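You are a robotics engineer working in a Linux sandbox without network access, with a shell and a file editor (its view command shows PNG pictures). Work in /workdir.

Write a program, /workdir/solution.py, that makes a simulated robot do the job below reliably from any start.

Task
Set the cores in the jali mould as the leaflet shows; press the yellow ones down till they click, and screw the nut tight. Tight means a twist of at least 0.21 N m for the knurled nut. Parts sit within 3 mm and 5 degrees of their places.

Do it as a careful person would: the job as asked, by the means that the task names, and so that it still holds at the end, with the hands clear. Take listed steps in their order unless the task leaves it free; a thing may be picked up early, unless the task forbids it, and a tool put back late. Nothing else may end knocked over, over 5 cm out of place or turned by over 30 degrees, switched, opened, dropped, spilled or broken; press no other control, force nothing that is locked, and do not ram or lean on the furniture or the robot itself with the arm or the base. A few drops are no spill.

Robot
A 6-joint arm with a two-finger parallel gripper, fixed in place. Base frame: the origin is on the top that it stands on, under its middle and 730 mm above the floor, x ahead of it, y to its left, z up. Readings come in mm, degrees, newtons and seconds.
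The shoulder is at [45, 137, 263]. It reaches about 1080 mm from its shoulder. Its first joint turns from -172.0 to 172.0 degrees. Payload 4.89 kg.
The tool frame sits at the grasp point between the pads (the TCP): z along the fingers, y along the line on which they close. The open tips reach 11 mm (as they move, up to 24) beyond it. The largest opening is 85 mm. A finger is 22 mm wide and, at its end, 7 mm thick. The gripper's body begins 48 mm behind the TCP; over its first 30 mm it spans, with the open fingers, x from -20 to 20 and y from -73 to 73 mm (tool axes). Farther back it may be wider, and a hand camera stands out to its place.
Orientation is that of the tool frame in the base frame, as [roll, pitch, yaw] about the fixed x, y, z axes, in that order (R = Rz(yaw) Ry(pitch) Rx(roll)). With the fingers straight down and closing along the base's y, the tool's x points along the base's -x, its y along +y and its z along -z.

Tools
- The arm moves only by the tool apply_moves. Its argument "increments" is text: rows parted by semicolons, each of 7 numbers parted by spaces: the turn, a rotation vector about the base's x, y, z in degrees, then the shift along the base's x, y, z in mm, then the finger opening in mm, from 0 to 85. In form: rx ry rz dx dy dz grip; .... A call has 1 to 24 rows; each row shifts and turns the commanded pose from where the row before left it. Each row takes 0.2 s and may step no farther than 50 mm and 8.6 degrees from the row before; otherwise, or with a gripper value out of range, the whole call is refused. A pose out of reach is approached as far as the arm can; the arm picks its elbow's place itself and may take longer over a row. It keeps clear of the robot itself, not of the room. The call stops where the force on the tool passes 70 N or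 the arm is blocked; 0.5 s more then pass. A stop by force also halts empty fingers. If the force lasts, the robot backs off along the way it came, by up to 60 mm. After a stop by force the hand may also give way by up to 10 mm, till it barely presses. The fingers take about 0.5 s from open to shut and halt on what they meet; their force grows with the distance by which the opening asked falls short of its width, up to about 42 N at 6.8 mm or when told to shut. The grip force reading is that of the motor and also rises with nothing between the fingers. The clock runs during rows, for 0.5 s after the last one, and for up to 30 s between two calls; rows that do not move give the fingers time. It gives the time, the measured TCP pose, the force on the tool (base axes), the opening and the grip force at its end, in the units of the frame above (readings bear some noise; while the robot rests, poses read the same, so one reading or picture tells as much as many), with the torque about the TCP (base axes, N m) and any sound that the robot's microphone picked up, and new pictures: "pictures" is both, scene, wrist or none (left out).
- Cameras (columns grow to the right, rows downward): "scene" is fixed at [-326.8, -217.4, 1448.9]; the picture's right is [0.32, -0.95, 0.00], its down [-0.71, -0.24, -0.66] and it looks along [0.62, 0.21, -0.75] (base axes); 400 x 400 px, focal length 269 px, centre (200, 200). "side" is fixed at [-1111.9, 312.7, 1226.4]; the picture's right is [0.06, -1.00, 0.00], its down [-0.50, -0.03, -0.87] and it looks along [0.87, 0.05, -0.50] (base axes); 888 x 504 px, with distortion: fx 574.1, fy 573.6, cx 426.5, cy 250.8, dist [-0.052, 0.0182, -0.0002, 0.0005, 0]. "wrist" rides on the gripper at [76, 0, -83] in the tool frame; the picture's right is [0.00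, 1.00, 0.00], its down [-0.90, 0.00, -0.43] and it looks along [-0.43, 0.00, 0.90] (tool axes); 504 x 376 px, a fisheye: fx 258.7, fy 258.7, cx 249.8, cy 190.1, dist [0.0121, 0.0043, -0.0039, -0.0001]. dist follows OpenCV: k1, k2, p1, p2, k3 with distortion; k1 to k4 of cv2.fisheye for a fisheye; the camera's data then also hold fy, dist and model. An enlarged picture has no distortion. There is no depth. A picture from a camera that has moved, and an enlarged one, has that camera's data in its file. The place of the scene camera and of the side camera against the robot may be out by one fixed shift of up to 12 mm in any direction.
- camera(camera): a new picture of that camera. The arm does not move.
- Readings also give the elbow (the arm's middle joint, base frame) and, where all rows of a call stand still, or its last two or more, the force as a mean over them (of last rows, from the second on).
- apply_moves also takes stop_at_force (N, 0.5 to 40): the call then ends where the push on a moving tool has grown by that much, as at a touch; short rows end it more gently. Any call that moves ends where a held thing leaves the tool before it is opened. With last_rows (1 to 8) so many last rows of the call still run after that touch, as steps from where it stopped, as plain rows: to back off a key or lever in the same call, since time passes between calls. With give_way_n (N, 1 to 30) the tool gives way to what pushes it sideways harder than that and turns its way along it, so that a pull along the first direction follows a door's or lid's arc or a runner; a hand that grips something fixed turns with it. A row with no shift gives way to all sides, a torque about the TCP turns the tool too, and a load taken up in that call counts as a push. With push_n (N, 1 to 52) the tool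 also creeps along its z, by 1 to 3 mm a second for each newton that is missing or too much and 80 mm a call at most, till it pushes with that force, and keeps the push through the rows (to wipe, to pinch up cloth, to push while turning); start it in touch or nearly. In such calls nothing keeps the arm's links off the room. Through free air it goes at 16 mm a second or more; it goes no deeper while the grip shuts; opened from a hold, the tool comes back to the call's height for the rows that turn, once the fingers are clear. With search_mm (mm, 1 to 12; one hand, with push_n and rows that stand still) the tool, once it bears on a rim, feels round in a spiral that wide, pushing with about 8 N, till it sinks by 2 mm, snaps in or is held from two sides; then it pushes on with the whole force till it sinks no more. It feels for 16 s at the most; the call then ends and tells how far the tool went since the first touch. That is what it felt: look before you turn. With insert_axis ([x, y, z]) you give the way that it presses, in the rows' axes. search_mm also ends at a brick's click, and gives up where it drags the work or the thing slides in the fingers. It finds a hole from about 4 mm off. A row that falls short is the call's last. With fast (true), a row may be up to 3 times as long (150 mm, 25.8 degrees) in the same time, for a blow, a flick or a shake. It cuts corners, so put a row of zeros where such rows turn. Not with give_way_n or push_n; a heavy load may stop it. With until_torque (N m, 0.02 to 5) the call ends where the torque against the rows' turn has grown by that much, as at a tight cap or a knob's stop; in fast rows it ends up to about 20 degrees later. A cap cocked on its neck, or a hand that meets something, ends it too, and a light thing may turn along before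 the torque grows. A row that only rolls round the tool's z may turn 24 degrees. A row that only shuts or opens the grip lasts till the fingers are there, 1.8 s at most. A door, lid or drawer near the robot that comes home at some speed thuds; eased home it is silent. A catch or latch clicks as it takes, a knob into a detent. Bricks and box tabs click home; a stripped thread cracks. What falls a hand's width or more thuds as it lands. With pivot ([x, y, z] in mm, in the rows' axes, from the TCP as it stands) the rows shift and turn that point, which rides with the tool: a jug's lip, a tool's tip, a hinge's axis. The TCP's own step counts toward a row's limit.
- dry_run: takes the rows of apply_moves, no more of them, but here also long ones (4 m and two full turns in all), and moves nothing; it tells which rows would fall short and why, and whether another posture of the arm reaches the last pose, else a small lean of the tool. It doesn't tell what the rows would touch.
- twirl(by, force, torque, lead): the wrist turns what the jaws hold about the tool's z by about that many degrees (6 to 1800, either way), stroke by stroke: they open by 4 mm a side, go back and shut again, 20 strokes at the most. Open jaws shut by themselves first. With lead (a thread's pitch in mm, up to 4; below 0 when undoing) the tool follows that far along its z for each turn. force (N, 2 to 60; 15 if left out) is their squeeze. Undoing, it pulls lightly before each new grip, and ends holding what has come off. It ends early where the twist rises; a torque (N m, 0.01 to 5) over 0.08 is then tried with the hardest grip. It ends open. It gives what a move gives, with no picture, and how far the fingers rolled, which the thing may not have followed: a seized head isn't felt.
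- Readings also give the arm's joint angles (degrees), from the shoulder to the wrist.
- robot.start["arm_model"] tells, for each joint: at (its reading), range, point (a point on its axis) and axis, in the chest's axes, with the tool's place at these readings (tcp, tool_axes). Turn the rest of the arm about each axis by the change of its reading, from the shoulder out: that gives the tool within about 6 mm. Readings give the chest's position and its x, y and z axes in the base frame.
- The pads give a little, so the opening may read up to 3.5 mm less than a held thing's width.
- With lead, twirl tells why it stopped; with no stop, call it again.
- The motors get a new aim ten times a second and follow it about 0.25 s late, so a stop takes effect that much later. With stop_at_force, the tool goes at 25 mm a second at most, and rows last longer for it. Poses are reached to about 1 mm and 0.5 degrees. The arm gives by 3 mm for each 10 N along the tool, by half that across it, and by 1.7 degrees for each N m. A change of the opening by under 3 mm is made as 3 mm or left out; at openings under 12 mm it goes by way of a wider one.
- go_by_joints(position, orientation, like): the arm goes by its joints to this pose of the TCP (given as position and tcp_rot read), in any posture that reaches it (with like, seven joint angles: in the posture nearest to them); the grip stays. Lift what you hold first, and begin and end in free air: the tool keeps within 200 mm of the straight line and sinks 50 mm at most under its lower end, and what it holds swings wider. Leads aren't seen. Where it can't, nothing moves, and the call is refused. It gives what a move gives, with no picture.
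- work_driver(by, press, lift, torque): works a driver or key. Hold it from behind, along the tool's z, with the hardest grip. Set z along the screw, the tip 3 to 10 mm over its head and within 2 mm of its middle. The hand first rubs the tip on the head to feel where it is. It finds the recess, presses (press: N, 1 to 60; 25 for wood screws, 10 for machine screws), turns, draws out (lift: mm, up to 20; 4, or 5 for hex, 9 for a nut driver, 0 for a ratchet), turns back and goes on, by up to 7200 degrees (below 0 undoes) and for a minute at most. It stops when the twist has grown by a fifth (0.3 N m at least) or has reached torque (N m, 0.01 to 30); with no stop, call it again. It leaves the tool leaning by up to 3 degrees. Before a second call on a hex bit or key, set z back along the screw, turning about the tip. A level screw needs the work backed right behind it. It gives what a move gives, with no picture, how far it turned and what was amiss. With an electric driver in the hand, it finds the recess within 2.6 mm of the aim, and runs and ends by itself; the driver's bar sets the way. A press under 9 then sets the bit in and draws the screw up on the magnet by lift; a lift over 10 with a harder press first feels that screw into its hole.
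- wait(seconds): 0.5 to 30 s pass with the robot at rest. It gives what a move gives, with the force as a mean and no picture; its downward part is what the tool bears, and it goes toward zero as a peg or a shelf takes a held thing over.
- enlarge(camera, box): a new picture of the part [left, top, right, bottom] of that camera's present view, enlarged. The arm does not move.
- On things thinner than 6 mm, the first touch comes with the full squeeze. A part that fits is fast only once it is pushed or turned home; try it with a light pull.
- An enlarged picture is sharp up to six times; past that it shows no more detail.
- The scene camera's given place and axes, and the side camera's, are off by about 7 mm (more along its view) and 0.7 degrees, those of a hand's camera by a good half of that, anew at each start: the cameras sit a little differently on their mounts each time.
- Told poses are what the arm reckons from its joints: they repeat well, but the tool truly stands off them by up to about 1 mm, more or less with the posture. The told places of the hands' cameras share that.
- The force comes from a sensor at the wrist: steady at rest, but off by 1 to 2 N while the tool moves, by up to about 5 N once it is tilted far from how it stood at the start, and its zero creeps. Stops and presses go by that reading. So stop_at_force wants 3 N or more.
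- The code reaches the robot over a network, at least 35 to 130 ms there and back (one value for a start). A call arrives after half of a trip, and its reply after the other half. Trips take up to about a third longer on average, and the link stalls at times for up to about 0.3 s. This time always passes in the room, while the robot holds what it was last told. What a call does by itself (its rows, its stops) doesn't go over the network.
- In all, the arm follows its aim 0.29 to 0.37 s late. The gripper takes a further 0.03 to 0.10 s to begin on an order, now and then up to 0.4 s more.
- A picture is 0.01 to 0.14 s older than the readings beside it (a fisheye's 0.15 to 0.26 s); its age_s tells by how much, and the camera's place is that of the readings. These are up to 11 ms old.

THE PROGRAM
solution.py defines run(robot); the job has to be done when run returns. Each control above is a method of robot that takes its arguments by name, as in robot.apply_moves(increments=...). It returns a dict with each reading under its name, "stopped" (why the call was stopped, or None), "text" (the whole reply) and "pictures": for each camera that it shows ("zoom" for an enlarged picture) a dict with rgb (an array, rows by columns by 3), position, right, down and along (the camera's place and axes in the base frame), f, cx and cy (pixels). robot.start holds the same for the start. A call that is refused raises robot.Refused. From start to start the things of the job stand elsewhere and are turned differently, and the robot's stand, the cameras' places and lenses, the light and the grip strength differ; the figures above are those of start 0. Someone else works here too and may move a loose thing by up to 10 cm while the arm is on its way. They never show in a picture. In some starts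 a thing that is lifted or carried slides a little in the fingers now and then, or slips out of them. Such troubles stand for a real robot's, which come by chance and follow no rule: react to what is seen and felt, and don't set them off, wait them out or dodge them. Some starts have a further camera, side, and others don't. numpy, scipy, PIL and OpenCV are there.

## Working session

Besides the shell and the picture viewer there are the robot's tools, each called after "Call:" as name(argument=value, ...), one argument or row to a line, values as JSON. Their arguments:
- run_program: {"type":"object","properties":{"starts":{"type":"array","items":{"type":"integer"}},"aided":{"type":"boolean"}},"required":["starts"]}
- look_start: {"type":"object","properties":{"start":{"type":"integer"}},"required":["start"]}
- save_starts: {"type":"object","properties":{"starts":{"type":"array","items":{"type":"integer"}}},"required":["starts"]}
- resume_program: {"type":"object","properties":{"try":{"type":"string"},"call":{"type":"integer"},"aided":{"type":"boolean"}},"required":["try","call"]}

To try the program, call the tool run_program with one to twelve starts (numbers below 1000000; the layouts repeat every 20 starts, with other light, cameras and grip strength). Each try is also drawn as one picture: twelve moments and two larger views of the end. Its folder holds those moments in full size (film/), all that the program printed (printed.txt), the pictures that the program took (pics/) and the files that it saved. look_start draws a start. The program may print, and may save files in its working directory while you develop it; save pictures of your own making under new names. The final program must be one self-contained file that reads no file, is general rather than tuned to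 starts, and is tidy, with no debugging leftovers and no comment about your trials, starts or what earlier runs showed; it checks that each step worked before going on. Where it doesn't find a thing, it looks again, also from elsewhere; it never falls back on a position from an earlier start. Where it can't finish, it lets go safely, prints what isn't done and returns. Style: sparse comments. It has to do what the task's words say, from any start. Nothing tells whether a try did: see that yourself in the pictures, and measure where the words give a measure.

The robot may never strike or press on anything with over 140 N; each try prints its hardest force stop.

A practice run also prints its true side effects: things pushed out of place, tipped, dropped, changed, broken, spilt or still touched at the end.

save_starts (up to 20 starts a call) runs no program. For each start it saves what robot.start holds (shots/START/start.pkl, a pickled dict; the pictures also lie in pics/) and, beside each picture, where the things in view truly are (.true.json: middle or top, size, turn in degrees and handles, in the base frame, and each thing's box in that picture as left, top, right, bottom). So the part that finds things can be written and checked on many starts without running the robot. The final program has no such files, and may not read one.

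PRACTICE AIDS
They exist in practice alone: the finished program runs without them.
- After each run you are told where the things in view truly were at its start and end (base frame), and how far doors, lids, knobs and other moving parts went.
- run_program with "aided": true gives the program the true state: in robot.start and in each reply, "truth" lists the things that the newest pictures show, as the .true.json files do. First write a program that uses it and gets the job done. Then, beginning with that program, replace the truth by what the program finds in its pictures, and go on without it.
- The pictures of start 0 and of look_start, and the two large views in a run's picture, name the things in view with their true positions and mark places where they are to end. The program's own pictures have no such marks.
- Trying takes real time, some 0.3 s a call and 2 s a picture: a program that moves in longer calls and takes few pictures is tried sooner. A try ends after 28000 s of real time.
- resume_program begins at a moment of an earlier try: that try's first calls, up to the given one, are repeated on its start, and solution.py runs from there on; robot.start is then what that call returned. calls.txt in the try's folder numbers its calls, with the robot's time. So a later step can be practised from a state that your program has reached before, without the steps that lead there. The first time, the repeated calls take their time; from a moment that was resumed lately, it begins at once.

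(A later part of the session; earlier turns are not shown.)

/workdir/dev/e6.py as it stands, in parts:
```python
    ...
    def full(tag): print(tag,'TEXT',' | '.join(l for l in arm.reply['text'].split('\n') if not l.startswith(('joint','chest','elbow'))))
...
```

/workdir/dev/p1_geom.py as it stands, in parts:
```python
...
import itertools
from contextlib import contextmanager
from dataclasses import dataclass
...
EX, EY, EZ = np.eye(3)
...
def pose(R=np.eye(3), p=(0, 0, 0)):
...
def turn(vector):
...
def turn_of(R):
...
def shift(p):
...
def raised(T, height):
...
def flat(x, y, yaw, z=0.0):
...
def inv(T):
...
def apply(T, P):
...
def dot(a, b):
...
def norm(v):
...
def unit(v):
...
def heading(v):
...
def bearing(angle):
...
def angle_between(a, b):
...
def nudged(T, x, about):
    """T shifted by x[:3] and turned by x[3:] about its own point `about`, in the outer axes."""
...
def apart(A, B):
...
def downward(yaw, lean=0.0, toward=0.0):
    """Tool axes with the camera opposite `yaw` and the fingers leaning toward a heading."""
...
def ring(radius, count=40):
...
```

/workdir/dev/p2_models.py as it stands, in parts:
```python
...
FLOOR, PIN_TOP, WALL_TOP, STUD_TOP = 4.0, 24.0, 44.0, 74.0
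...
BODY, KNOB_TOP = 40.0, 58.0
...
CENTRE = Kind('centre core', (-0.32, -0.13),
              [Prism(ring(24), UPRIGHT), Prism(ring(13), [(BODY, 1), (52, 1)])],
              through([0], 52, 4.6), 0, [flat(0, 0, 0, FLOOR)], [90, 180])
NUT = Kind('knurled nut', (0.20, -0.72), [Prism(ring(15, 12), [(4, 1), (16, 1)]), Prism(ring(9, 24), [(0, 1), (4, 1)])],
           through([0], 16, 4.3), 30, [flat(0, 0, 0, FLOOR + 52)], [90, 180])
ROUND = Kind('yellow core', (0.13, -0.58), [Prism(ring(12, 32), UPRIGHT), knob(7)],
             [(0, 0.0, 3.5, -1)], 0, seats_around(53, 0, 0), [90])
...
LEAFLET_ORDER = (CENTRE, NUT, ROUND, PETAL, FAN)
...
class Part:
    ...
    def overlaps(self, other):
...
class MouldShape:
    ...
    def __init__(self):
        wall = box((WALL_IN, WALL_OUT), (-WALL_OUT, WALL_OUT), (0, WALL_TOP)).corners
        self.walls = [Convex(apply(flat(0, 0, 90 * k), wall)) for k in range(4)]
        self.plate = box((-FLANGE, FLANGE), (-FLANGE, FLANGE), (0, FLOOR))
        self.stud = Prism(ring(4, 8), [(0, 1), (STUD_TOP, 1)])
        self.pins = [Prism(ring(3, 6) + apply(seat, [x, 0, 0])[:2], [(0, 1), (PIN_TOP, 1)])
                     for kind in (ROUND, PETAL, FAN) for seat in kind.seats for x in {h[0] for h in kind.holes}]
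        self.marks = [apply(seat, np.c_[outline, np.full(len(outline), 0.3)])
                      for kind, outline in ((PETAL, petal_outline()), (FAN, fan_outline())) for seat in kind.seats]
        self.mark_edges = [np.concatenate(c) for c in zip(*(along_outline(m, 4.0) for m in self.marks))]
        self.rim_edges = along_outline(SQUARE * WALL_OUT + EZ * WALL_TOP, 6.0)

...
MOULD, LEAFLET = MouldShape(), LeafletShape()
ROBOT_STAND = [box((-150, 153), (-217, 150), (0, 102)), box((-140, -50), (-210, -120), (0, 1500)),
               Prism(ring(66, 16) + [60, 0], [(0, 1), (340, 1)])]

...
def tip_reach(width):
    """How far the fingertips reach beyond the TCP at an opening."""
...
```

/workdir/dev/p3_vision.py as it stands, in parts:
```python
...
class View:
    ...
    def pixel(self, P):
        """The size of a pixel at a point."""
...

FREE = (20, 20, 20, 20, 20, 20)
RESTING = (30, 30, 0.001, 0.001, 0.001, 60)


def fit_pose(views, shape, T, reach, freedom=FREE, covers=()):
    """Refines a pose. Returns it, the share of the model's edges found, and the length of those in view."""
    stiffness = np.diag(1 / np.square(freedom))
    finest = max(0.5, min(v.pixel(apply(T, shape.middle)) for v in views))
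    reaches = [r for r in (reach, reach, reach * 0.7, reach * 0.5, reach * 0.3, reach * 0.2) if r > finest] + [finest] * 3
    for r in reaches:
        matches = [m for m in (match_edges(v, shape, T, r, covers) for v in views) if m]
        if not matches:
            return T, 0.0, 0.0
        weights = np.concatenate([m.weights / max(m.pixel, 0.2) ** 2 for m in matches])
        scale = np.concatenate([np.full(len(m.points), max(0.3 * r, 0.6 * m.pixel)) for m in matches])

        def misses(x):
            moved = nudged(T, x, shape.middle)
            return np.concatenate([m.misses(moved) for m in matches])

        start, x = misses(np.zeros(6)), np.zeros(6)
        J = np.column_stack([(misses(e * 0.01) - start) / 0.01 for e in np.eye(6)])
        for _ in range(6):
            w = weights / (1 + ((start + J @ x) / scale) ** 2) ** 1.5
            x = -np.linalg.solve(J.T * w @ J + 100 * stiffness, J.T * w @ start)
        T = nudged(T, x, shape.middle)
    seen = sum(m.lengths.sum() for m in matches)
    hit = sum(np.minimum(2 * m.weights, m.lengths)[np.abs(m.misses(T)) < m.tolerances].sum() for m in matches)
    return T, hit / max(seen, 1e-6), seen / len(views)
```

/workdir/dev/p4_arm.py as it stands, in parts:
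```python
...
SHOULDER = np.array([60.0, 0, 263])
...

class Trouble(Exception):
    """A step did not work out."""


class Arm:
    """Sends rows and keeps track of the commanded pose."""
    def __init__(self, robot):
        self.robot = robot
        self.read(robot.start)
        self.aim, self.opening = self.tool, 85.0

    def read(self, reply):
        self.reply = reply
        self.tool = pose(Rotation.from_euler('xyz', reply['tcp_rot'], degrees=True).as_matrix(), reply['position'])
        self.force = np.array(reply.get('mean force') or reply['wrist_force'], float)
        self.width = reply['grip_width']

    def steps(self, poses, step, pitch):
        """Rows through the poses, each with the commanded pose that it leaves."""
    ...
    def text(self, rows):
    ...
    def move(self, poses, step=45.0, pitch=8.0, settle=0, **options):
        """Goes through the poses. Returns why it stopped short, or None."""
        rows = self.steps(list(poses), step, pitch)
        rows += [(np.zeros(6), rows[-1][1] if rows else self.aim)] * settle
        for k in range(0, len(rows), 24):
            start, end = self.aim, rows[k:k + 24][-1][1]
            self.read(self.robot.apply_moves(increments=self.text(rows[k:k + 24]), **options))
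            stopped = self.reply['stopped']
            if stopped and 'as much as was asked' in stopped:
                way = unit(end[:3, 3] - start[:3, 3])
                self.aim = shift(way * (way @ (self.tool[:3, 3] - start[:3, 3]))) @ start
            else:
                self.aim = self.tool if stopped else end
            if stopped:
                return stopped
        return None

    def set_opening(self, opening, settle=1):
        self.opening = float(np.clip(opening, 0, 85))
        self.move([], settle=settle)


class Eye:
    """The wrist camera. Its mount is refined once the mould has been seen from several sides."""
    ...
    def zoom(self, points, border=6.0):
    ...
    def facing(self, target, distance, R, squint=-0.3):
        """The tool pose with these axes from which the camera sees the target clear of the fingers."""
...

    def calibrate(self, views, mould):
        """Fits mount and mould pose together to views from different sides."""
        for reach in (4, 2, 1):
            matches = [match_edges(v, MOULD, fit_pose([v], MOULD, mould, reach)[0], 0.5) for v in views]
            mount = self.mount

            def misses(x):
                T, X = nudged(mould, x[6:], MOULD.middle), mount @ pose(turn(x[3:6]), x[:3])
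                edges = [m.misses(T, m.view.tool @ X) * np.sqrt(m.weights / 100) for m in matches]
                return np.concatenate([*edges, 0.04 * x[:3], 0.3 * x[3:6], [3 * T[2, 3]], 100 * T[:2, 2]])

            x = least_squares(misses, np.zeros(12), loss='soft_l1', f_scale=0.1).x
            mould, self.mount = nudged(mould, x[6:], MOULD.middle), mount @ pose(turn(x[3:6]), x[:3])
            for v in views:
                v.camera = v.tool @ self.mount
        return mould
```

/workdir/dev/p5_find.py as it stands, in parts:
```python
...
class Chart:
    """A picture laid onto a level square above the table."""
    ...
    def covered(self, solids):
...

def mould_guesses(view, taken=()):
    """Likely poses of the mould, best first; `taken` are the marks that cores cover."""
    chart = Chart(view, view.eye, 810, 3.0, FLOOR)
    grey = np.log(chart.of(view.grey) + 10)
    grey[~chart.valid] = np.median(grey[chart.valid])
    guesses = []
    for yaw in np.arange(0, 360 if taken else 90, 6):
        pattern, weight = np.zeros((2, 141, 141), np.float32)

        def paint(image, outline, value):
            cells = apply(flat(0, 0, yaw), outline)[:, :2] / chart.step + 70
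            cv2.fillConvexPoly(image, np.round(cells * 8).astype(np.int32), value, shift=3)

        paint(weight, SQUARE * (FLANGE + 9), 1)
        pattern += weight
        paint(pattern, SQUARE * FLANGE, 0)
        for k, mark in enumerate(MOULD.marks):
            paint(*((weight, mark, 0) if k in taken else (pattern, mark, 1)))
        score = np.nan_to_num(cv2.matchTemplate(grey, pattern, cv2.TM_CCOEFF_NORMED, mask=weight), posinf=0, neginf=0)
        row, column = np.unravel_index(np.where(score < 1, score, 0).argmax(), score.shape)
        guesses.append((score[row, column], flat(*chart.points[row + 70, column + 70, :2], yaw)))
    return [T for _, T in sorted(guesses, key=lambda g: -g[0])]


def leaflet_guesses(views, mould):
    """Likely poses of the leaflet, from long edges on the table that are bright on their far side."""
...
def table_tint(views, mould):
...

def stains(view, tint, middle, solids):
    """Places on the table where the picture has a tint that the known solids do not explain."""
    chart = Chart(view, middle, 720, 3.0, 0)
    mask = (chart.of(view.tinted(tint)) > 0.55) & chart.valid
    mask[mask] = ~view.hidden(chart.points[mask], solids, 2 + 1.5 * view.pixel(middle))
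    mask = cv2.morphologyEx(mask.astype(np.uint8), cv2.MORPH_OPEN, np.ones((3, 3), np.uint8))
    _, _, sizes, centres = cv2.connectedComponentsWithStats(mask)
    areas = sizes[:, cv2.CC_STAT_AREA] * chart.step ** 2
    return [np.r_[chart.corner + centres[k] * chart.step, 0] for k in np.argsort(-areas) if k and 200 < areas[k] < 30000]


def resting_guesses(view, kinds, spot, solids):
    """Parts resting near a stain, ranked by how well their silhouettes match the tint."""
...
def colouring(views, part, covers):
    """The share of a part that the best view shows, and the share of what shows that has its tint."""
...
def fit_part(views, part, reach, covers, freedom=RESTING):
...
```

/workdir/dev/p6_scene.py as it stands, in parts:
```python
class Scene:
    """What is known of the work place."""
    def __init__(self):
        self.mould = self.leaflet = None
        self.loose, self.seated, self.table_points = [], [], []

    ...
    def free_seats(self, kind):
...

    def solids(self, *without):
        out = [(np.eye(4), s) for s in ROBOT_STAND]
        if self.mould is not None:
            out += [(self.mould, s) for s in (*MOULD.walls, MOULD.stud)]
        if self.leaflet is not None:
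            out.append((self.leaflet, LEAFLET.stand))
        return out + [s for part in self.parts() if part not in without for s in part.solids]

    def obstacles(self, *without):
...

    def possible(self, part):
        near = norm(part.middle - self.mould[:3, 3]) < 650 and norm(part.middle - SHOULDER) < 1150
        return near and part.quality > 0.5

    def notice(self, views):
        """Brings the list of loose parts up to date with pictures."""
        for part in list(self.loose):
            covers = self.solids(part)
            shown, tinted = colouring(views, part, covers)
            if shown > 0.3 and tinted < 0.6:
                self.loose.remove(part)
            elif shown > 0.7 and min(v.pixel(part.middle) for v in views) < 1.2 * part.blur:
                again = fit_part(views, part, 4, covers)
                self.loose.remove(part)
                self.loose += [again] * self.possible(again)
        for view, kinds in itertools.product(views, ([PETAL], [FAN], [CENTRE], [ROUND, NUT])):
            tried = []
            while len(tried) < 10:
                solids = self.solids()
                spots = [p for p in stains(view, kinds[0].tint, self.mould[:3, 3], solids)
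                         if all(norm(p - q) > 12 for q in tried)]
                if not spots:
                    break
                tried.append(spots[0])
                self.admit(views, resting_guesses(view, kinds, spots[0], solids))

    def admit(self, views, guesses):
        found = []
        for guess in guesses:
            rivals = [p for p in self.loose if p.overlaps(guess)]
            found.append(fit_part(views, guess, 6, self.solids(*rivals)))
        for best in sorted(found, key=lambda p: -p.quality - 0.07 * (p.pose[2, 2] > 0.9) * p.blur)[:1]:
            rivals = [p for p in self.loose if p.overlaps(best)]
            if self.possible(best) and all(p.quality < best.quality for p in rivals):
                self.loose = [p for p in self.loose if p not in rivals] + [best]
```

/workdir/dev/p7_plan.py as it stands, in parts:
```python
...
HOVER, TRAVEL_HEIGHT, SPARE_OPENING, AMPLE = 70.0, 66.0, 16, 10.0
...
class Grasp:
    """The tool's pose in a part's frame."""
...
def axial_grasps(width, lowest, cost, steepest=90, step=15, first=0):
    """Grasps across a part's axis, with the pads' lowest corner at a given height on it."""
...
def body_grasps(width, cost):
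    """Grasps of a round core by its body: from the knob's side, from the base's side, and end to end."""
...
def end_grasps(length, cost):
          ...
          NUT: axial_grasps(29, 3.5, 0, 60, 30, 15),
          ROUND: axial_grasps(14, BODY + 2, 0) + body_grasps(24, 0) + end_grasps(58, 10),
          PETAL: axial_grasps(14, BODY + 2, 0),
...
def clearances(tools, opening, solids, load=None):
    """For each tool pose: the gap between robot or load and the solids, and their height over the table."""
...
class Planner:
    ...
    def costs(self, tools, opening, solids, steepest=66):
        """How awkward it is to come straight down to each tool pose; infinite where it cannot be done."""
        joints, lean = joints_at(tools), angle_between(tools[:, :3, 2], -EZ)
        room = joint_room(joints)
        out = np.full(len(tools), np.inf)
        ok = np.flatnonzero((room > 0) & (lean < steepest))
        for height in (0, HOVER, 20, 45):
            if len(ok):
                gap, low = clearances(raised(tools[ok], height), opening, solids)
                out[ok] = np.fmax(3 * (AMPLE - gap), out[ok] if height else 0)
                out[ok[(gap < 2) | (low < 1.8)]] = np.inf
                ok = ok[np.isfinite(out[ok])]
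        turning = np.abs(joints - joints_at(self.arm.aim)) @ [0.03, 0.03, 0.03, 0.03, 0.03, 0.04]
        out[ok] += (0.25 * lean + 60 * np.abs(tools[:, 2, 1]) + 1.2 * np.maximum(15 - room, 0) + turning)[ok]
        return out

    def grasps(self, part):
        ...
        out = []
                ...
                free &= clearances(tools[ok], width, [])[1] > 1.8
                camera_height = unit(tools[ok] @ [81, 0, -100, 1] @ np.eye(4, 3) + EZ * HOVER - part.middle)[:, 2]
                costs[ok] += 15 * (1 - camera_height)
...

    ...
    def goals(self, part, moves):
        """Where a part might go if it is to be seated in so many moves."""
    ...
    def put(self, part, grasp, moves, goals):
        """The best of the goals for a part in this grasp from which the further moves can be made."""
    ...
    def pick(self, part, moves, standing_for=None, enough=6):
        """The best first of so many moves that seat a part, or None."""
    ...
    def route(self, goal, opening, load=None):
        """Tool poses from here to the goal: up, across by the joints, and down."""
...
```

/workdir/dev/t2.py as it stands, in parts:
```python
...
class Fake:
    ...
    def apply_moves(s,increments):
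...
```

```bash
cd /workdir/dev && python - <<'E'
s=open('p2_models.py').read()
s=s.replace("ring(66, 16)","ring(62, 16)")
open('p2_models.py','w').write(s)
s=open('p7_plan.py').read()
s=s.replace("(0.25 * lean + 60","(0.1 * lean + lean ** 2 / 250 + 60")
s=s.replace("ROUND: axial_grasps(14, BODY + 2, 0) + body_grasps(24, 0) + end_grasps(58, 10),","ROUND: axial_grasps(14, BODY + 2, 0, 0) + body_grasps(24, 8) + axial_grasps(14, BODY + 2, 20) + end_grasps(58, 18),")
s=s.replace("camera_height = unit(tools[ok] @ [81, 0, -100, 1] @ np.eye(4, 3) + EZ * HOVER - part.middle)[:, 2]","camera_height = unit((tools[ok] @ [81, 0, -100, 1])[:, :3] + EZ * HOVER - part.middle)[:, 2]")
s+='''
    def viewpoint(self, eye, target, distance):
        """A handy tool pose from which the camera sees the target."""
        out = heading(target - SHOULDER)
        tools = np.array([eye.facing(target, distance, downward(yaw, lean, out), -0.25)
                          for yaw in range(0, 360, 30) for lean in (0, 20, -20, 40, -40)])
        costs = self.costs(tools, 85, self.scene.obstacles()) + 99 * (clearances(tools, 85, [])[1] < TRAVEL_HEIGHT)
        if costs.min() >= 99:
            raise Trouble('no place to look from')
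        return tools[costs.argmin()]
'''
open('p7_plan.py','w').write(s)

s=open('p3_vision.py').read()
s=s.replace('''FREE = (20, 20, 20, 20, 20, 20)
RESTING = (30, 30, 0.001, 0.001, 0.001, 60)
''','''FREE = np.eye(6)
RESTING = FREE[[0, 1, 5]]
''')
s=s.replace('''    """Refines a pose. Returns it, the share of the model's edges found, and the length of those in view."""
    stiffness = np.diag(1 / np.square(freedom))
''','''    """Refines a pose along the rows of `freedom` (shift, turn).

    Returns it, the share of the model's edges that were found, and the length of those in view.
    """
''')
s=s.replace('''            moved = nudged(T, x, shape.middle)
''','''            moved = nudged(T, x @ freedom, shape.middle)
''')
s=s.replace('''        start, x = misses(np.zeros(6)), np.zeros(6)
        J = np.column_stack([(misses(e * 0.01) - start) / 0.01 for e in np.eye(6)])
''','''        x, each = np.zeros(len(freedom)), np.eye(len(freedom))
        start = misses(x)
        J = np.column_stack([(misses(e * 0.01) - start) / 0.01 for e in each])
''')
s=s.replace("J.T * w @ J + 100 * stiffness","J.T * w @ J + 0.15 * each").replace("        T = nudged(T, x, shape.middle)\n","        T = nudged(T, x @ freedom, shape.middle)\n")
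open('p3_vision.py','w').write(s)

s=open('p5_find.py').read()
s=s.replace('''def stains(view, tint, middle, solids):''','''def stains(view, tint, solids):''')
s=s.replace("chart = Chart(view, middle, 720, 3.0, 0)","chart = Chart(view, view.eye, 1.6 * view.eye[2], 3.0, 0)")
s=s.replace("2 + 1.5 * view.pixel(middle))","3 + 1.3 * view.eye[2] / view.f[0])")
s=s.replace('''def mould_guesses(view, taken=()):
    """Likely poses of the mould, best first; `taken` are the marks that cores cover."""''','''def mould_guesses(view, yaws=range(0, 90, 6), taken=()):
    """Likely poses of the mould, best first; `taken` are the seats whose marks are covered."""''')
s=s.replace("for yaw in np.arange(0, 360 if taken else 90, 6):","for yaw in yaws:")
s=s.replace('''        for k, mark in enumerate(MOULD.marks):
            paint(*((weight, mark, 0) if k in taken else (pattern, mark, 1)))''','''        for seat, mark in MOULD.marks.items():
            paint(*((weight, mark, 0) if seat in taken else (pattern, mark, 1)))''')
open('p5_find.py','w').write(s)
s=open('p2_models.py').read()
s=s.replace('''        self.marks = [apply(seat, np.c_[outline, np.full(len(outline), 0.3)])
                      for kind, outline in ((PETAL, petal_outline()), (FAN, fan_outline())) for seat in kind.seats]
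''','''        self.marks = {(kind, k): apply(kind.seats[k], np.c_[outline, np.full(len(outline), 0.3)])
                      for kind, outline in ((PETAL, petal_outline()), (FAN, fan_outline())) for k in range(4)}
''').replace("for m in self.marks))]","for m in self.marks.values()))]")
open('p2_models.py','w').write(s)
s=open('p6_scene.py').read()
s=s.replace("stains(view, kinds[0].tint, self.mould[:3, 3], solids)","stains(view, kinds[0].tint, solids)")
s=s.replace("        self.mould = self.leaflet = None\n","        self.mould = self.leaflet = self.held = None\n")
s=s.replace("        return out + [s for part in self.parts() if part not in without for s in part.solids]","        return out + [s for part in self.parts() if part not in without for s in part.solids]")
s=s.replace("self.mould = self.leaflet = self.held = None","self.mould = self.leaflet = None")
old=s[s.index("    def possible"):]
new='''    def possible(self, part):
        near = norm(part.middle - self.mould[:3, 3]) < 700 and norm(part.middle - SHOULDER) < 1150
        return near and part.quality > 0.55

    def notice(self, views, in_hand=()):
        """Brings the list of loose parts up to date with wide views; `in_hand` are solids in the fingers."""
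        for part in list(self.loose):
            covers, blur = [*self.solids(part), *in_hand], min(v.pixel(part.middle) for v in views)
            shown, tinted = colouring(views, part, covers)
            if shown > 0.3 and tinted < 0.5 and any(norm(part.middle - v.eye) < 1.9 * v.eye[2] for v in views):
                self.loose.remove(part)
            elif shown > 0.7 and blur < max(part.blur, 1.3):
                again = fit_part(views, part, 4, covers)
                if again.quality > 0.6 and (blur < part.blur or apart(again.pose, part.pose)[0] > 3):
                    part.pose, part.quality, part.blur = again.pose, again.quality, blur
                elif again.quality < 0.6:
                    part.quality = again.quality
        for view, kinds in itertools.product(views, ([PETAL], [FAN], [CENTRE], [ROUND, NUT])):
            tried = []
            while len(tried) < 10:
                solids = [*self.solids(), *in_hand]
                spots = [p for p in stains(view, kinds[0].tint, solids) if all(norm(p - q) > 12 for q in tried)]
                if not spots:
                    break
                tried.append(spots[0])
                self.admit(views, resting_guesses(view, kinds, spots[0], solids), in_hand)

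    def admit(self, views, guesses, in_hand=()):
        """Fits the guesses and keeps the best, in place of any poorer parts where it lies."""
        found = []
        for guess in guesses:
            rivals = [p for p in self.loose if p.overlaps(guess)]
            found.append(fit_part(views, guess, min(6, 10 * views[0].pixel(guess.middle)), [*self.solids(*rivals), *in_hand]))
        best = max(found, key=lambda p: p.quality + 0.07 * p.blur * (p.pose[2, 2] > 0.9), default=None)
        if best is None or not self.possible(best):
            return None
        rivals = [p for p in self.loose if p.overlaps(best)]
        if any(p.quality >= best.quality for p in rivals):
            return None
        self.loose = [p for p in self.loose if p not in rivals] + [best]
        return best
'''
s=s.replace(old,new)
open('p6_scene.py','w').write(s)

s=open('p4_arm.py').read()
s=s.replace('''        self.robot = robot
        self.read(robot.start)
''','''        self.robot, self.sounds = robot, ''
        self.read(robot.start)
''')
s=s.replace('''        self.width = reply['grip_width']
''','''        self.width = reply['grip_width']
        self.sounds += str(reply.get('heard') or '')
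''')
open('p4_arm.py','w').write(s)
E
cat > p8_job.py <<'E'


# ---------------------------------------------------------------- the job

STIFFNESS = 2.65
TIGHT = 0.3


class Job:
    def __init__(self, robot):
        self.robot, self.arm, self.scene = robot, Arm(robot), Scene()
        self.eye, self.planner = Eye(self.arm), Planner(self.scene, self.arm)
        self.kind = self.grasp = None

    # -------- moving

    @property
    def held(self):
        return Part(self.kind, self.arm.tool @ inv(self.grasp.pose))

    def travel(self, goal, opening=85):
        if self.kind:
            path = self.planner.route(goal, self.grasp.width, apply(inv(self.grasp.pose), self.kind.skin))
        else:
            path = self.planner.route(goal, max(opening, round(self.arm.width)))
            self.arm.opening = opening
        self.glide(path, 45)

    def glide(self, path, step=20, settle=3):
        stopped = self.arm.move(path, step, settle=settle)
        if stopped:
            raise Trouble(stopped)
        if np.any(np.greater(apart(self.arm.tool, self.arm.aim), (1.5, 1))):
            self.arm.aim = self.arm.tool

    def lower(self, goal, step, force):
        """Goes down till the goal or a touch. Returns whether it touched."""
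        stopped = self.arm.move([goal], step, stop_at_force=force)
        if stopped and TOUCH not in stopped:
            raise Trouble(stopped)
        return bool(stopped)

    def rise(self, height=HOVER):
        self.glide([raised(self.arm.aim, height)])

    def let_go(self):
        self.arm.set_opening(self.grasp.width + SPARE_OPENING - 2, 2)
        self.kind = None
        self.rise()

    # -------- looking

    def scan_poses(self):
        here = raised(self.arm.aim, max(0, 400 - self.arm.aim[2, 3]))
        out = heading(here[:3, 3] - SHOULDER)
        for yaw in (0, 110, -110):
            yield pose(downward(out + yaw), here[:3, 3])
        for swing in (-50, 50, -100, 100):
            yield pose(downward(out + swing), SHOULDER + 400 * bearing(out + swing) + EZ * 170)

    def sight_mould(self, view, **known):
        fits = [fit_pose([view], MOULD, fit_pose([view], MOULD, T, 10, RESTING)[0], 4, FREE, self.covers())
                for T in mould_guesses(view, **known)[:3]]
        T, quality, _ = max(fits, key=lambda f: f[1])
        return flat(*T[:2, 3], heading(T[:3, 0])) if quality > 0.45 else None

    def covers(self):
        return [s for part in self.scene.parts() + ([self.held] if self.kind else []) for s in part.solids]

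    def find_mould(self):
        self.scene.mould = self.sight_mould(self.eye.view(self.eye.lens))
        self.rise(max(0, 370 - self.arm.aim[2, 3]))
        for tool in list(self.scan_poses()):
            if self.scene.mould is None:
                with suppress(Trouble):
                    self.travel(tool)
                    self.scene.mould = self.sight_mould(self.eye.wide())
        if self.scene.mould is None:
            raise Trouble('the mould was not found')

    def circle_mould(self, stations, wide=None):
        """Enlarged views of the mould from stations (yaw, lean, distance) that can be reached."""
        middle, views = self.scene.mould[:3, 3], []
        out = heading(middle - SHOULDER)
        for yaw, lean, distance in stations:
            with suppress(Trouble):
                self.travel(self.eye.facing(middle, distance, downward(out + yaw, lean, out), -0.2))
                views.append(self.eye.zoom(apply(self.scene.mould, MOULD.plate.corners)))
                if wide is not None:
                    wide.append(self.eye.wide())
        return views

    def survey(self):
        scene, eye, wide = self.scene, self.eye, []
        self.find_mould()
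        close = self.circle_mould([(yaw, 0, 470) for yaw in (-150, -60, 30, 120)], wide)
        if len(close) < 2:
            raise Trouble('the mould is out of reach')
        scene.mould = eye.calibrate(close, fit_pose(close, MOULD, scene.mould, 15, RESTING)[0], wide)
        self.find_leaflet(wide)
        close += self.circle_mould([(95, 25, 300), (-15, 25, 300), (-125, 0, 240)])
        scene.mould = eye.calibrate(close, scene.mould, wide)
        if fit_pose(close, MOULD, scene.mould, 1, RESTING)[1] < 0.6:
            raise Trouble('the mould cannot be made out')
        eye.table_tint[:] = table_tint(wide, scene.mould)
        scene.notice(wide)
        self.explore(lambda: all(scene.count(kind) >= len(kind.seats) for kind in LEAFLET_ORDER))
        scene.table_points = [*apply(scene.mould, MOULD.plate.corners), *(p.middle for p in scene.loose)]

    def find_leaflet(self, views):
        fits = [fit_pose(views, LEAFLET, T, 30, RESTING) for T in leaflet_guesses(views, self.scene.mould)[:5]]
        T, quality, seen = max(fits, key=lambda f: f[1])
        if quality > 0.7 and seen > 200:
            self.scene.leaflet = T

    def look_around(self):
        view = self.eye.wide()
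        self.scene.notice([view], self.held.solids if self.kind else ())
        return view

    def explore(self, enough, first=()):
        """Looks at given places and then all round the mould till there is enough."""
        middle = self.scene.mould[:3, 3]
        around = [middle + 330 * bearing(heading(middle - SHOULDER) + a) for a in (0, -45, 45, 90, 135, 180, -135, -90)]
        for target in [*first, *around, middle]:
            if enough():
                return
            with suppress(Trouble):
                self.travel(self.planner.viewpoint(self.eye, target, 380))
                self.look_around()

    def examine(self, part):
        """Looks closely at the place of a loose part. Returns what lies there now, or None."""
        self.look_around()
        part = min(self.scene.loose, key=lambda p: norm(p.middle - part.middle) + 99 * (p.kind is not part.kind), default=None)
        if part is None or norm(part.middle - self.arm.tool[:3, 3]) > HOVER + 90:
            return None
        view = self.eye.zoom(part.corners, 12)
        self.scene.loose.remove(part)
        ground = view.eye + (part.middle - view.eye) * view.eye[2] / (view.eye - part.middle)[2]
        kinds = [ROUND, NUT] if part.kind in (ROUND, NUT) else [part.kind]
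        return self.scene.admit([view], [part, *resting_guesses(view, kinds, ground, self.scene.solids())])

    def check_grip(self):
        """Measures how the part lies in the fingers. Returns whether it has slid."""
        part, tool = self.held, self.arm.tool
        view = self.eye.zoom(part.corners, 12)
        x, y, z = tool[:3, :3].T
        sliding = np.array([[*x, 0, 0, 0], [*z, 0, 0, 0], [0, 0, 0, *y], [0, 0, 0, *part.pose[:3, 2]]])
        sliding = sliding if self.kind.period else sliding[:3]
        best = fit_part([view], part, 3, (), sliding)
        if best.quality < 0.75:
            pad = tool @ shift(EZ * (tip_reach(self.grasp.width) - 6))
            guesses = [raised(pad @ pose(turn(EY * tilt)) @ inv(pad) @ part.pose, -drop)
                       for drop in (0, 5, 10) for tilt in (0, -12, 12, -25, 25)]
            best = max([best] + [fit_part([view], Part(self.kind, T), 5, (), sliding) for T in guesses], key=lambda p: p.quality)
        note('grip', self.kind.name, best.quality, inv(view.tool)[:3, :3] @ (best.pose - part.pose)[:3, 3], turn_of(inv(part.pose) @ best.pose))
        if best.quality < 0.45:
            raise Trouble('the %s cannot be seen in the fingers' % self.kind.name)
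        slid = norm(best.corners - part.corners).max() > 1.5
        if slid:
            self.grasp = Grasp(inv(best.pose) @ view.tool, self.grasp.width, 0)
        return slid

    # -------- taking a part

    def choose(self, kind):
        parts = sorted((p for p in self.scene.loose if p.kind is kind), key=lambda p: norm(p.middle - self.arm.aim[:3, 3]))
        for moves, part in itertools.product((1, 2, 3, 4), parts):
            move = self.planner.pick(part, moves)
            if move:
                return part, move.grasp
        raise Trouble('no %s can be taken' % kind.name)

    def take(self, kind):
        fresh = None
        for _ in range(8):
            self.explore(lambda: any(p.kind is kind for p in self.scene.loose), [self.arm.aim[:3, 3] * [1, 1, 0]])
            part, grasp = self.choose(kind)
            tool = part.pose @ grasp.pose
            if part is fresh and np.all(np.less(apart(raised(tool, HOVER), self.arm.aim), (15, 20))):
                return self.grip(part, grasp)
            self.travel(raised(tool, HOVER), grasp.width + SPARE_OPENING)
            fresh = self.examine(part)
            note('examined', kind.name, part.middle, fresh and (fresh.middle, fresh.quality), grasp.width)
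        raise Trouble('no %s can be made out' % kind.name)

    def grip(self, part, grasp):
        arm, tool = self.arm, part.pose @ grasp.pose
        arm.opening = grasp.width + SPARE_OPENING
        self.glide([raised(tool, HOVER - 10)], settle=0)
        if self.lower(tool, 5, 6):
            raise Trouble('the fingers touched something on the way to a %s' % part.kind.name)
        arm.move([], settle=1)
        arm.set_opening(0, 2)
        note('gripped', arm.width, arm.tool[:3, 3] - tool[:3, 3], arm.force)
        if not -4 < arm.width - grasp.width < 2.5:
            raise Trouble('the fingers did not close on the %s' % part.kind.name)
        view = self.eye.zoom(part.corners, 10)
        centred = Part(part.kind, shift(tool[:3, 1] * dot(tool[:3, 1], (view.tool - tool)[:3, 3])) @ part.pose)
        seen = fit_part([view], centred, 3, self.scene.solids(part))
        note('shut', seen.quality, (seen.pose - centred.pose)[:3, 3], turn_of(inv(centred.pose) @ seen.pose))
        self.scene.loose.remove(part)
        self.kind, self.grasp = part.kind, Grasp(inv((seen if seen.quality > 0.6 else centred).pose) @ view.tool, grasp.width, 0)
        self.rise()

    # -------- putting it down

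    def destination(self):
        part = self.held
        for moves in (1, 2, 3, 4):
            move = self.planner.put(part, self.grasp, moves, self.planner.goals(part, moves))
            if move:
                return move
        raise Trouble('there is no place for the %s' % self.kind.name)

    def deliver(self):
        checked = False
        for _ in range(6):
            move = self.destination()
            entry = STUD_TOP if self.kind in (CENTRE, NUT) and move.seat is not None else PIN_TOP
            hover = raised(move.goal @ self.grasp.pose, max(HOVER + FLOOR, entry + 14) - move.goal[2, 3] * (move.seat is not None))
            if checked and np.all(np.less(apart(hover, self.arm.aim), (15, 20))):
                return self.stand(move.goal) if move.seat is None else self.seat(move, entry)
            self.travel(hover)
            self.check_grip()
            self.look_around()
            checked = True
        raise Trouble('the %s keeps sliding' % self.kind.name)

    def stand(self, goal):
        tool = goal @ self.grasp.pose
        self.glide([raised(tool, HOVER - 10)], settle=0)
        if not self.lower(raised(tool, 8), 5, 6):
            self.lower(raised(tool, -5), 1.5, 3)
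        self.arm.move([], settle=1)
        part = self.held
        height = part.pose[2, 3] - goal[2, 3]
        note('stood', height, self.arm.force)
        if height > 6:
            raise Trouble('the %s met something above the table' % self.kind.name)
        self.let_go()
        self.scene.loose.append(Part(part.kind, raised(part.pose, -height)))

    def seat(self, move, entry):
        kind, goal = self.kind, move.goal
        self.glide([raised(goal @ self.grasp.pose, self.held.pose[2, 3] - goal[2, 3] - 5)], settle=0)
        self.insert(goal, entry, {NUT: 11, ROUND: 4}.get(kind, 2.5))
        if kind is ROUND:
            self.press()
        if kind is NUT:
            self.screw(goal)
        self.let_go()
        view = self.eye.zoom(apply(goal, kind.corners), 10)
        part = fit_part([view], Part(kind, goal), 3, self.scene.solids(), FREE)
        off, tilt = norm(part.middle - apply(goal, kind.middle)), angle_between(part.pose[:3, 2], EZ)
        note('seated', kind.name, part.quality, part.middle - apply(goal, kind.middle), tilt)
        if part.quality > 0.5 and (off > 3.5 or tilt > 6):
            self.scene.loose.append(part)
            raise Trouble('the %s is not down' % kind.name)
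        self.scene.seated.append((kind, move.seat))

    def insert(self, goal, entry, allowance):
        """Slides the held part down its pins, feeling for them where it catches."""
        arm, tool = self.arm, goal @ self.grasp.pose
        above = raised(tool, entry + 5 - goal[2, 3])
        if arm.aim[2, 3] > above[2, 3] and self.lower(above, 5, 6):
            raise Trouble('the %s met something above its seat' % self.kind.name)
        arm.move([], settle=1)
        if norm((arm.tool - tool)[:2, 3]) > 0.9:
            arm.aim = arm.tool
            self.glide([above], settle=1)
        for _ in range(4):
            touched = self.lower(raised(arm.aim, goal[2, 3] - self.held.pose[2, 3] - 5), 2, 5)
            arm.move([], settle=2)
            height = self.held.pose[2, 3] - goal[2, 3]
            note('insert', touched, height, (self.held.pose - goal)[:2, 3], arm.force)
            if height < allowance:
                return
            arm.feel(8, 2)
            note('felt', self.held.pose[2, 3] - goal[2, 3], (self.held.pose - goal)[:2, 3], arm.force, arm.reply['stopped'])
        raise Trouble('the %s does not go down' % self.kind.name)

    def press(self):
        arm, start = self.arm, self.arm.aim
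        for force in (18, 26, 34):
            if 'click' not in arm.sounds:
                arm.move([raised(start, -force / STIFFNESS)], 2, settle=2)
                note('press', arm.force, arm.tool[2, 3] - start[2, 3], arm.sounds)
        arm.move([raised(start, min(0, arm.tool[2, 3] - start[2, 3]) - 0.3)], 3, settle=1)
        if 'click' not in arm.sounds:
            raise Trouble('the yellow core did not click')

    def screw(self, goal):
        arm = self.arm
        axis = self.held.pose[:3, 3]
        self.grasp = Grasp(None, 29, 0)
        arm.set_opening(43, 2)
        height = axis[2] + 5 + tip_reach(29)
        for _ in range(8):
            self.glide([pose(downward(heading(-arm.aim[:3, 0])), [*axis[:2], height])], settle=1)
            arm.read(self.robot.twirl(by=1800, force=15, torque=TIGHT, lead=1.25))
            arm.aim, arm.opening, height = arm.tool, 43, arm.tool[2, 3]
            note('twirl', arm.tool[:3, 3], arm.reply['stopped'], arm.reply.get('fingers rolled'))
            if arm.reply['stopped'] and self.tighten(pose(downward(heading(-arm.aim[:3, 0])), [*axis[:2], height])):
                return
        raise Trouble('the nut does not get tight')

    def tighten(self, tool):
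        """Turns the nut on with the hardest grip. Returns whether the wrist felt it to be tight."""
        arm, twists = self.arm, []
        self.glide([tool], settle=1)
        zero = arm.reply['torque'][2]
        arm.set_opening(0, 2)
        for k in range(1, 16):
            arm.move([tool @ flat(0, 0, 1.2 * k)], settle=1)
            twists.append(arm.reply['torque'][2] - zero)
            if len(twists) >= 4 and np.mean(twists[-4:]) > TIGHT + 0.05:
                break
        note('tighten', np.array(twists), arm.width)
        arm.set_opening(43, 2)
        return np.convolve(twists, np.full(4, 0.25), 'valid').max() > TIGHT - 0.02

    # -------- the whole

    def recover(self):
        arm = self.arm
        if self.kind and arm.width > self.grasp.width - 5:
            self.rise(max(0, HOVER + 20 - self.held.pose[2, 3]))
            return
        place = arm.tool[:3, 3] * [1, 1, 0]
        self.kind = None
        arm.set_opening(max(arm.width + 12, arm.opening), 2)
        self.rise(max(0, HOVER + 70 - arm.tool[2, 3]))
        self.travel(self.planner.viewpoint(self.eye, place, 300))
        self.look_around()

    def work(self):
        self.survey()
        for kind in LEAFLET_ORDER:
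            troubles = 0
            while self.scene.free_seats(kind):
                try:
                    self.arm.sounds = ''
                    if not self.kind:
                        self.take(kind)
                    self.deliver()
                except Trouble as trouble:
                    note('TROUBLE', trouble, self.arm.tool[:3, 3], self.arm.width)
                    troubles += 1
                    if troubles > 8:
                        raise
                    with suppress(Trouble):
                        self.recover()
        self.travel(self.planner.viewpoint(self.eye, self.scene.mould[:3, 3], 330))
        self.eye.zoom(apply(self.scene.mould, MOULD.plate.corners))


def run(robot):
    job = Job(robot)
    try:
        job.work()
    except Trouble as trouble:
        print('Not finished:', trouble)
E
python - <<'E'
s=open('p1_geom.py').read()
s=s.replace("import contextmanager","import contextmanager, suppress")
open('p1_geom.py','w').write(s)
s=open('p4_arm.py').read()
s=s.replace('''class Trouble(Exception):''','''TOUCH = 'as much as was asked'


class Trouble(Exception):''')
s=s.replace("if stopped and 'as much as was asked' in stopped:","if stopped and TOUCH in stopped:")
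s=s.replace('''    def set_opening(self''','''    def feel(self, force, radius):
        """Pushes straight down and feels round for a hole."""
        self.read(self.robot.apply_moves(increments=self.text([(np.zeros(6), None)] * 3), push_n=force,
                                         search_mm=radius, insert_axis=[0, 0, -1]))
        self.aim = self.tool

    def set_opening(self''')
s=s.replace('''    def calibrate(self, views, mould):''','''    def calibrate(self, views, mould, others=()):''')
s=s.replace("            for v in views:\n                v.camera","            for v in (*views, *others):\n                v.camera")
open('p4_arm.py','w').write(s)
s=open('p6_scene.py').read()
s=s.replace('''    def solids(self, *without):''','''    def count(self, kind):
        return sum(part.kind is kind for part in self.parts())

    def solids(self, *without):''')
open('p6_scene.py','w').write(s)
E
cat > d_log.py <<'E'


# ---- practice only
import pickle, time, traceback
np.set_printoptions(precision=2, suppress=True, linewidth=200)
_job, _views, _lines = [], [], []
def note(*a):
    def f(x):
        if isinstance(x, (float, np.floating)): return '%.2f' % x
        if isinstance(x, tuple): return '(' + ' '.join(map(f, x)) + ')'
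        return str(x)
    _lines.append('%6.1f v%d ' % (_job[0].arm.reply['t'], len(_views)) + ' '.join(map(f, a)))
_view = Eye.view
def _logged(self, picture):
    v = _view(self, picture); j = _job[0]; sc = j.scene
    _views.append(dict(jpg=cv2.imencode('.png', v.rgb.astype(np.uint8))[1] if False else None, name=picture.get('file'), f=v.f, centre=v.centre, tool=v.tool, mount=self.mount, width=self.arm.width,
        fisheye=v.fisheye, tint=self.table_tint.copy(), mould=sc.mould, leaflet=sc.leaflet, loose=[(p.kind.name, p.pose, p.quality, p.blur) for p in sc.loose],
        seated=[(k.name, i) for k, i in sc.seated], held=j.kind and j.grasp.pose is not None and (j.kind.name, j.grasp.pose), t=self.arm.reply['t']))
    return v
Eye.view = _logged
_init = Job.__init__
def _jinit(self, robot): _job.append(self); _init(self, robot)
Job.__init__ = _jinit
_run = run
def run(robot):
    t0 = time.process_time()
    try:
        _run(robot)
    except Exception:
        _lines.append(traceback.format_exc()); print(traceback.format_exc()[-600:])
    finally:
        open('notes.txt', 'w').write('\n'.join(_lines) + '\n'); pickle.dump(_views, open('views.pkl', 'wb'))
        print('seated', len(_job[0].scene.seated), 't', _job[0].arm.reply['t'], 'cpu', round(time.process_time() - t0), 'troubles', sum('TROUBLE' in l for l in _lines))
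E
cat > build.sh <<'E'
cd /workdir/dev; cat p1_geom.py p2_models.py p3_vision.py p4_arm.py p5_find.py p6_scene.py p7_plan.py p8_job.py $1 > ../solution.py; python -m py_compile ../solution.py && wc -l ../solution.py
E
sh build.sh d_log.py; export OMP_NUM_THREADS=1 OPENBLAS_NUM_THREADS=1; (timeout 550 python t17.py 0 1 2 3 4 5 6 7 8 9 > /tmp/a.txt 2>&1 &  timeout 550 python t17.py 10 11 12 13 14 15 16 17 18 19 > /tmp/b.txt 2>&1; wait); cat /tmp/a.txt /tmp/b.txt | sed 's/,c[0-9]*)/)/g'
```

```text
1570 ../solution.py
0 12 s 395 rows c2(15,15,w48) c1 k1 y2(30,60,w14) y1 y2(45,45,w24) y1 y2(30,60,w14) y1 y2(45,45,w14) y1 p1 p1 p1 p2(15,15,w14) p1 f1 f1 f1 f1
1 15 s 407 rows c1 k2(15,15,w29) k1 y2(45,45,w24) y1 y2(45,45,w24) y1 y2(45,45,w24) y1 y3(0,0,w24) y2(45,45,w24) y1 p1 p1 p1 p1 f1 f1 f1 f1
2 20 s 461 rows c1 k1 y2(30,60,w14) y1 y3(0,0,w24) y2(30,60,w14) y1 y3(0,0,w24) y2(30,60,w24) y1 y3(30,0,w58) y2(30,60,w24) y1 p1 p1 p1 p1 f1 f1 f1 f1
3 21 s 436 rows c1 k2(30,30,w29) k1 y2(30,60,w24) y1 y2(45,45,w24) y1 y2(30,60,w24) y1 y3(0,0,w24) y2(45,45,w24) y1 p1 p1 p2(15,15,w14) p1 p2(15,15,w14) p1 f1 f1 f1 f2(30,30,w14) f1
4 20 s 485 rows c1 k1 y2(45,45,w24) y1 y2(45,45,w24) y1 y3(15,0,w58) y2(45,45,w24) y1 y3(15,0,w58) y2(45,45,w24) y1 p1 p1 p1 p2(15,15,w14) p1 f1 f1 f2(30,30,w14) f1 f2(30,30,w14) f1
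5 16 s 434 rows c1(0,0,w26) k1 y2(45,45,w24) y1 y2(30,60,w14) y1 y2(45,45,w24) y1 y3(15,15,w24) y2(45,45,w24) y1 p1 p1 p1 p1 f1 f1 f1 f1
6 21 s 438 rows c2(30,30,w48) c1 k2(30,30,w29) k1 y2(45,45,w24) y1 y2(45,45,w14) y1 y2(45,45,w24) y1 y3(0,0,w58) y2(30,60,w14) y1 p1 p1 p1 p2(15,15,w14) p1 f1 f1 f1 f1
7 13 s 445 rows c1 k1 y2(45,45,w24) y1 y2(45,45,w24) y1 y2(45,45,w24) y1 y2(30,60,w24) y1 p1 p1 p2(15,15,w14) p1 p2(30,30,w14) p1 f1 f1 f1 f1
8 14 s 372 rows c1 k1 y2(30,60,w24) y1 y2(45,45,w24) y1 y2(45,45,w24) y1 y2(45,45,w24) y1 p1 p1 p1 p2(15,15,w14) p1 f1 f1 f1 f1
9 26 s 558 rows c1 k2(33,60,w29) k1 y2(45,45,w24) y1 y3(0,0,w24) y2(30,60,w14) y1 y3(0,0,w24) y2(30,60,w24) y1 y3(0,0,w24) y2(30,60,w24) y1 p1 p1 p1 p2(15,15,w14) p1 f1 f1 f2(30,30,w14) f1 f2(30,30,w14) f1
10 14 s 384 rows c1 k1 y2(30,60,w24) y1 y2(30,60,w14) y1 y2(30,60,w24) y1 y3(21,15,w14) y2(30,60,w24) y1 p1 p1 p1 p2(45,45,w14) p1 f1 f1 f1 f2(30,30,w14) f1
11 13 s 426 rows c1 k1 y2(30,60,w24) y1 y2(30,60,w24) y1 y3(0,0,w24) y2(30,60,w24) y1 p1 p1 p1 p1 f1 f2(30,30,w14) f1 f2(30,30,w14) f1 f2(45,45,w14) f1
12 17 s 471 rows c1 k2(45,45,w29) k1 y2(45,45,w24) y1 y2(30,60,w24) y1 y2(30,60,w14) y1 y3(15,15,w24) y2(45,45,w24) y1 p1 p1 p1 p1 f1 f1 f1(0,0,w14) f2(30,30,w14) f1
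13 16 s 409 rows c1 k2(30,30,w29) k1 y2(45,45,w24) y1 y2(45,45,w24) y1 y2(45,45,w24) y1 y2(45,45,w24) y1 p1 p1 p1 p2(30,30,w14) p1 f1 f1 f1 f1
14 19 s 444 rows c2(30,30,w48) c1 k2(15,15,w29) k1 y2(45,45,w24) y1 y2(30,60,w24) y1 y2(45,45,w24) y1 y3(15,15,w24) y2(45,45,w24) y1 p1 p1 p1 p2(30,30,w14) p1 f1 f1 f1 f1
15 19 s 484 rows c1 k1 y2(30,60,w24) y1 y2(30,60,w14) y1 y3(0,0,w58) y2(30,60,w24) y1 y3(21,15,w24) y2(45,45,w24) y1 p1 p1 p1 p2(15,15,w14) p1 f1 f1 f1 f2(15,15,w14) f1
16 21 s 439 rows c1 k1 y2(45,45,w24) y1 y2(30,60,w24) y1 y3(0,0,w24) y2(60,30,w24) y1 y3(15,0,w58) y2(30,60,w24) y1 p1 p1 p1 p1 f1 f1 f1 f2(30,30,w14) f1
17 17 s 454 rows c2(45,45,w48) c1 k1 y2(30,60,w24) y1 y2(45,45,w24) y1 y2(30,60,w24) y1 y2(45,45,w24) y1 p1 p1 p1 p2(15,15,w14) p1 f1 f1 f1 f2(45,45,w14) f1
18 19 s 373 rows c1(0,0,w48) k1 y2(45,45,w24) y1 y2(45,45,w24) y1 y3(15,15,w24) y2(30,60,w14) y1 p1 p1 p1 p2(15,15,w14) p1 f1 f1 f2(30,30,w14) f1 f2(30,30,w14) f1
19 24 s 461 rows c2(30,30,w48) c1 k2(30,30,w29) k1 y2(45,45,w24) y1 y2(45,45,w24) y1 y3(15,0,w58) y2(30,60,w24) y1 y3(0,0,w24) y2(60,30,w24) y1 p1 p1 p1 p1(0,0,w14) f1 f1 f1 f2(45,45,w14) f1
```

Call:
run_program(
  starts=[0,1,12],
)

```text
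start 0: the program ran to its end; ended at 519 s after 239 calls; force stops 0; side effects: jm dot1 is still touched; picture: runs/014_start0/film.png
truly, at the start (base frame, mm): petal core middle [689.0, -191.0, 29.0], turned -84.0 degrees; petal core middle [732.0, -395.0, 29.0], turned 122.0 degrees; petal core middle [864.0, -441.0, 29.0], turned 77.0 degrees; petal core middle [839.0, -139.0, 29.0], turned -90.0 degrees; fan core middle [281.0, -470.0, 29.0], turned -85.0 degrees; fan core middle [476.0, -91.0, 29.0], turned 176.0 degrees; fan core middle [185.0, -466.0, 29.0], turned -51.0 degrees; fan core middle [283.0, -316.0, 29.0], turned -158.0 degrees; centre core middle [267.0, -231.0, 26.0], turned 127.0 degrees; small round core middle [774.0, -262.0, 12.0], turned 61.0 degrees; small round core middle [760.0, -525.0, 12.0], turned 54.0 degrees; small round core middle [849.0, -343.0, 12.0], turned -136.0 degrees; small round core middle [768.0, -80.0, 12.0], turned 159.0 degrees; knurled nut middle [310.0, -389.0, 8.0], turned 154.0 degrees
truly, at the end (base frame, mm): petal core middle [689.0, -191.0, 29.0], turned -84.0 degrees; petal core middle [732.0, -395.0, 29.0], turned 122.0 degrees; petal core middle [864.0, -441.0, 29.0], turned 77.0 degrees; petal core middle [839.0, -139.0, 29.0], turned -90.0 degrees; fan core middle [281.0, -470.0, 29.0], turned -85.0 degrees; fan core middle [476.0, -91.0, 29.0], turned 176.0 degrees; fan core middle [185.0, -466.0, 29.0], turned -51.0 degrees; fan core middle [283.0, -316.0, 29.0], turned -158.0 degrees; centre core middle [500.0, -340.0, 30.0], turned -178.0 degrees; small round core middle [500.0, -287.0, 33.0], turned 103.0 degrees; small round core middle [760.0, -525.0, 12.0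], turned 54.0 degrees; small round core middle [849.0, -343.0, 12.0], turned -136.0 degrees; small round core middle [768.0, -80.0, 12.0], turned 159.0 degrees; knurled nut middle [500.0, -340.0, 64.0], turned 153.0 degrees; jali mould middle [500.0, -340.0, 37.0], turned -180.0 degrees; leaflet middle [522.0, -672.0, 133.0], turned -179.0 degrees
Not finished: the yellow core did not click
seated 2 t 519.3 cpu 25 troubles 9

start 1: the program ran to its end; ended at 567 s after 245 calls; force stops 0; side effects: jm dot2 is still touched; picture: runs/014_start1/film.png
truly, at the start (base frame, mm): petal core middle [589.0, -133.0, 29.0], turned 54.0 degrees; petal core middle [765.0, -70.0, 29.0], turned -53.0 degrees; petal core middle [769.0, -393.0, 29.0], turned 175.0 degrees; petal core middle [934.0, -243.0, 29.0], turned 21.0 degrees; fan core middle [351.0, -157.0, 29.0], turned 100.0 degrees; fan core middle [324.0, -508.0, 29.0], turned 76.0 degrees; fan core middle [240.0, -437.0, 29.0], turned 25.0 degrees; fan core middle [437.0, -522.0, 29.0], turned 17.0 degrees; centre core middle [337.0, -401.0, 26.0], turned -71.0 degrees; small round core middle [904.0, -358.0, 12.0], turned 142.0 degrees; small round core middle [794.0, -301.0, 12.0], turned 76.0 degrees; small round core middle [777.0, -218.0, 12.0], turned -115.0 degrees; small round core middle [774.0, -503.0, 12.0], turned -15.0 degrees; knurled nut middle [203.0, -276.0, 8.0], turned 110.0 degrees; jali mould middle [550.0, -340.0, 37.0], turned 180.0 degrees; leaflet middle [554.0, -671.0, 133.0], turned -179.0 degrees
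truly, at the end (base frame, mm): petal core middle [589.0, -133.0, 29.0], turned 54.0 degrees; petal core middle [765.0, -70.0, 29.0], turned -53.0 degrees; petal core middle [769.0, -393.0, 29.0], turned 175.0 degrees; petal core middle [934.0, -243.0, 29.0], turned 21.0 degrees; fan core middle [351.0, -157.0, 29.0], turned 100.0 degrees; fan core middle [324.0, -508.0, 29.0], turned 76.0 degrees; fan core middle [240.0, -437.0, 29.0], turned 25.0 degrees; fan core middle [437.0, -522.0, 29.0], turned 17.0 degrees; centre core middle [550.0, -340.0, 30.0], turned -51.0 degrees; small round core middle [550.0, -288.0, 33.0], turned -87.0 degrees; small round core middle [777.0, -218.0, 12.0], turned -115.0 degrees; knurled nut middle [550.0, -340.0, 64.0], turned 116.0 degrees; jali mould middle [550.0, -340.0, 37.0], turned 180.0 degrees; leaflet middle [554.0, -671.0, 133.0], turned -179.0 degrees
Not finished: the yellow core did not click
seated 2 t 566.7 cpu 26 troubles 9

start 12: the program ran to its end; ended at 383 s after 240 calls; force stops 0; side effects: none; picture: runs/014_start12/film.png
truly, at the start (base frame, mm): petal core middle [680.0, 427.0, 29.0], turned -107.0 degrees; petal core middle [753.0, 304.0, 29.0], turned 149.0 degrees; petal core middle [720.0, 571.0, 29.0], turned -26.0 degrees; petal core middle [815.0, 202.0, 29.0], turned 78.0 degrees; fan core middle [276.0, 95.0, 29.0], turned 64.0 degrees; fan core middle [379.0, -16.0, 29.0], turned -76.0 degrees; fan core middle [303.0, -223.0, 29.0], turned 39.0 degrees; fan core middle [505.0, -108.0, 29.0], turned 156.0 degrees; centre core middle [433.0, -230.0, 26.0], turned 92.0 degrees; small round core middle [847.0, 393.0, 12.0], turned -150.0 degrees; small round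 core middle [523.0, 467.0, 12.0], turned -150.0 degrees; small round core middle [844.0, 509.0, 12.0], turned 61.0 degrees; small round core middle [866.0, 300.0, 12.0], turned -143.0 degrees; knurled nut middle [220.0, -64.0, 8.0], turned 150.0 degrees; jali mould middle [559.0, 148.0, 37.0], turned -135.0 degrees
truly, at the end (base frame, mm): petal core middle [680.0, 427.0, 29.0], turned -107.0 degrees; petal core middle [753.0, 304.0, 29.0], turned 149.0 degrees; petal core middle [720.0, 571.0, 29.0], turned -26.0 degrees; petal core middle [815.0, 202.0, 29.0], turned 78.0 degrees; fan core middle [276.0, 95.0, 29.0], turned 64.0 degrees; fan core middle [379.0, -16.0, 29.0], turned -76.0 degrees; fan core middle [303.0, -223.0, 29.0], turned 39.0 degrees; fan core middle [505.0, -108.0, 29.0], turned 156.0 degrees; centre core middle [559.0, 148.0, 30.0], turned 157.0 degrees; small round core middle [847.0, 393.0, 12.0], turned -150.0 degrees; small round core middle [523.0, 467.0, 12.0], turned -150.0 degrees; small round core middle [844.0, 509.0, 12.0], turned 61.0 degrees; small round core middle [866.0, 300.0, 12.0], turned -143.0 degrees; knurled nut middle [130.0, -74.0, 8.0], turned 147.0 degrees; jali mould middle [559.0, 148.0, 37.0], turned -135.0 degrees; leaflet middle [811.0, -72.0, 133.0], turned -136.0 degrees
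Not finished: no knurled nut can be taken
seated 1 t 383.2 cpu 30 troubles 9
```

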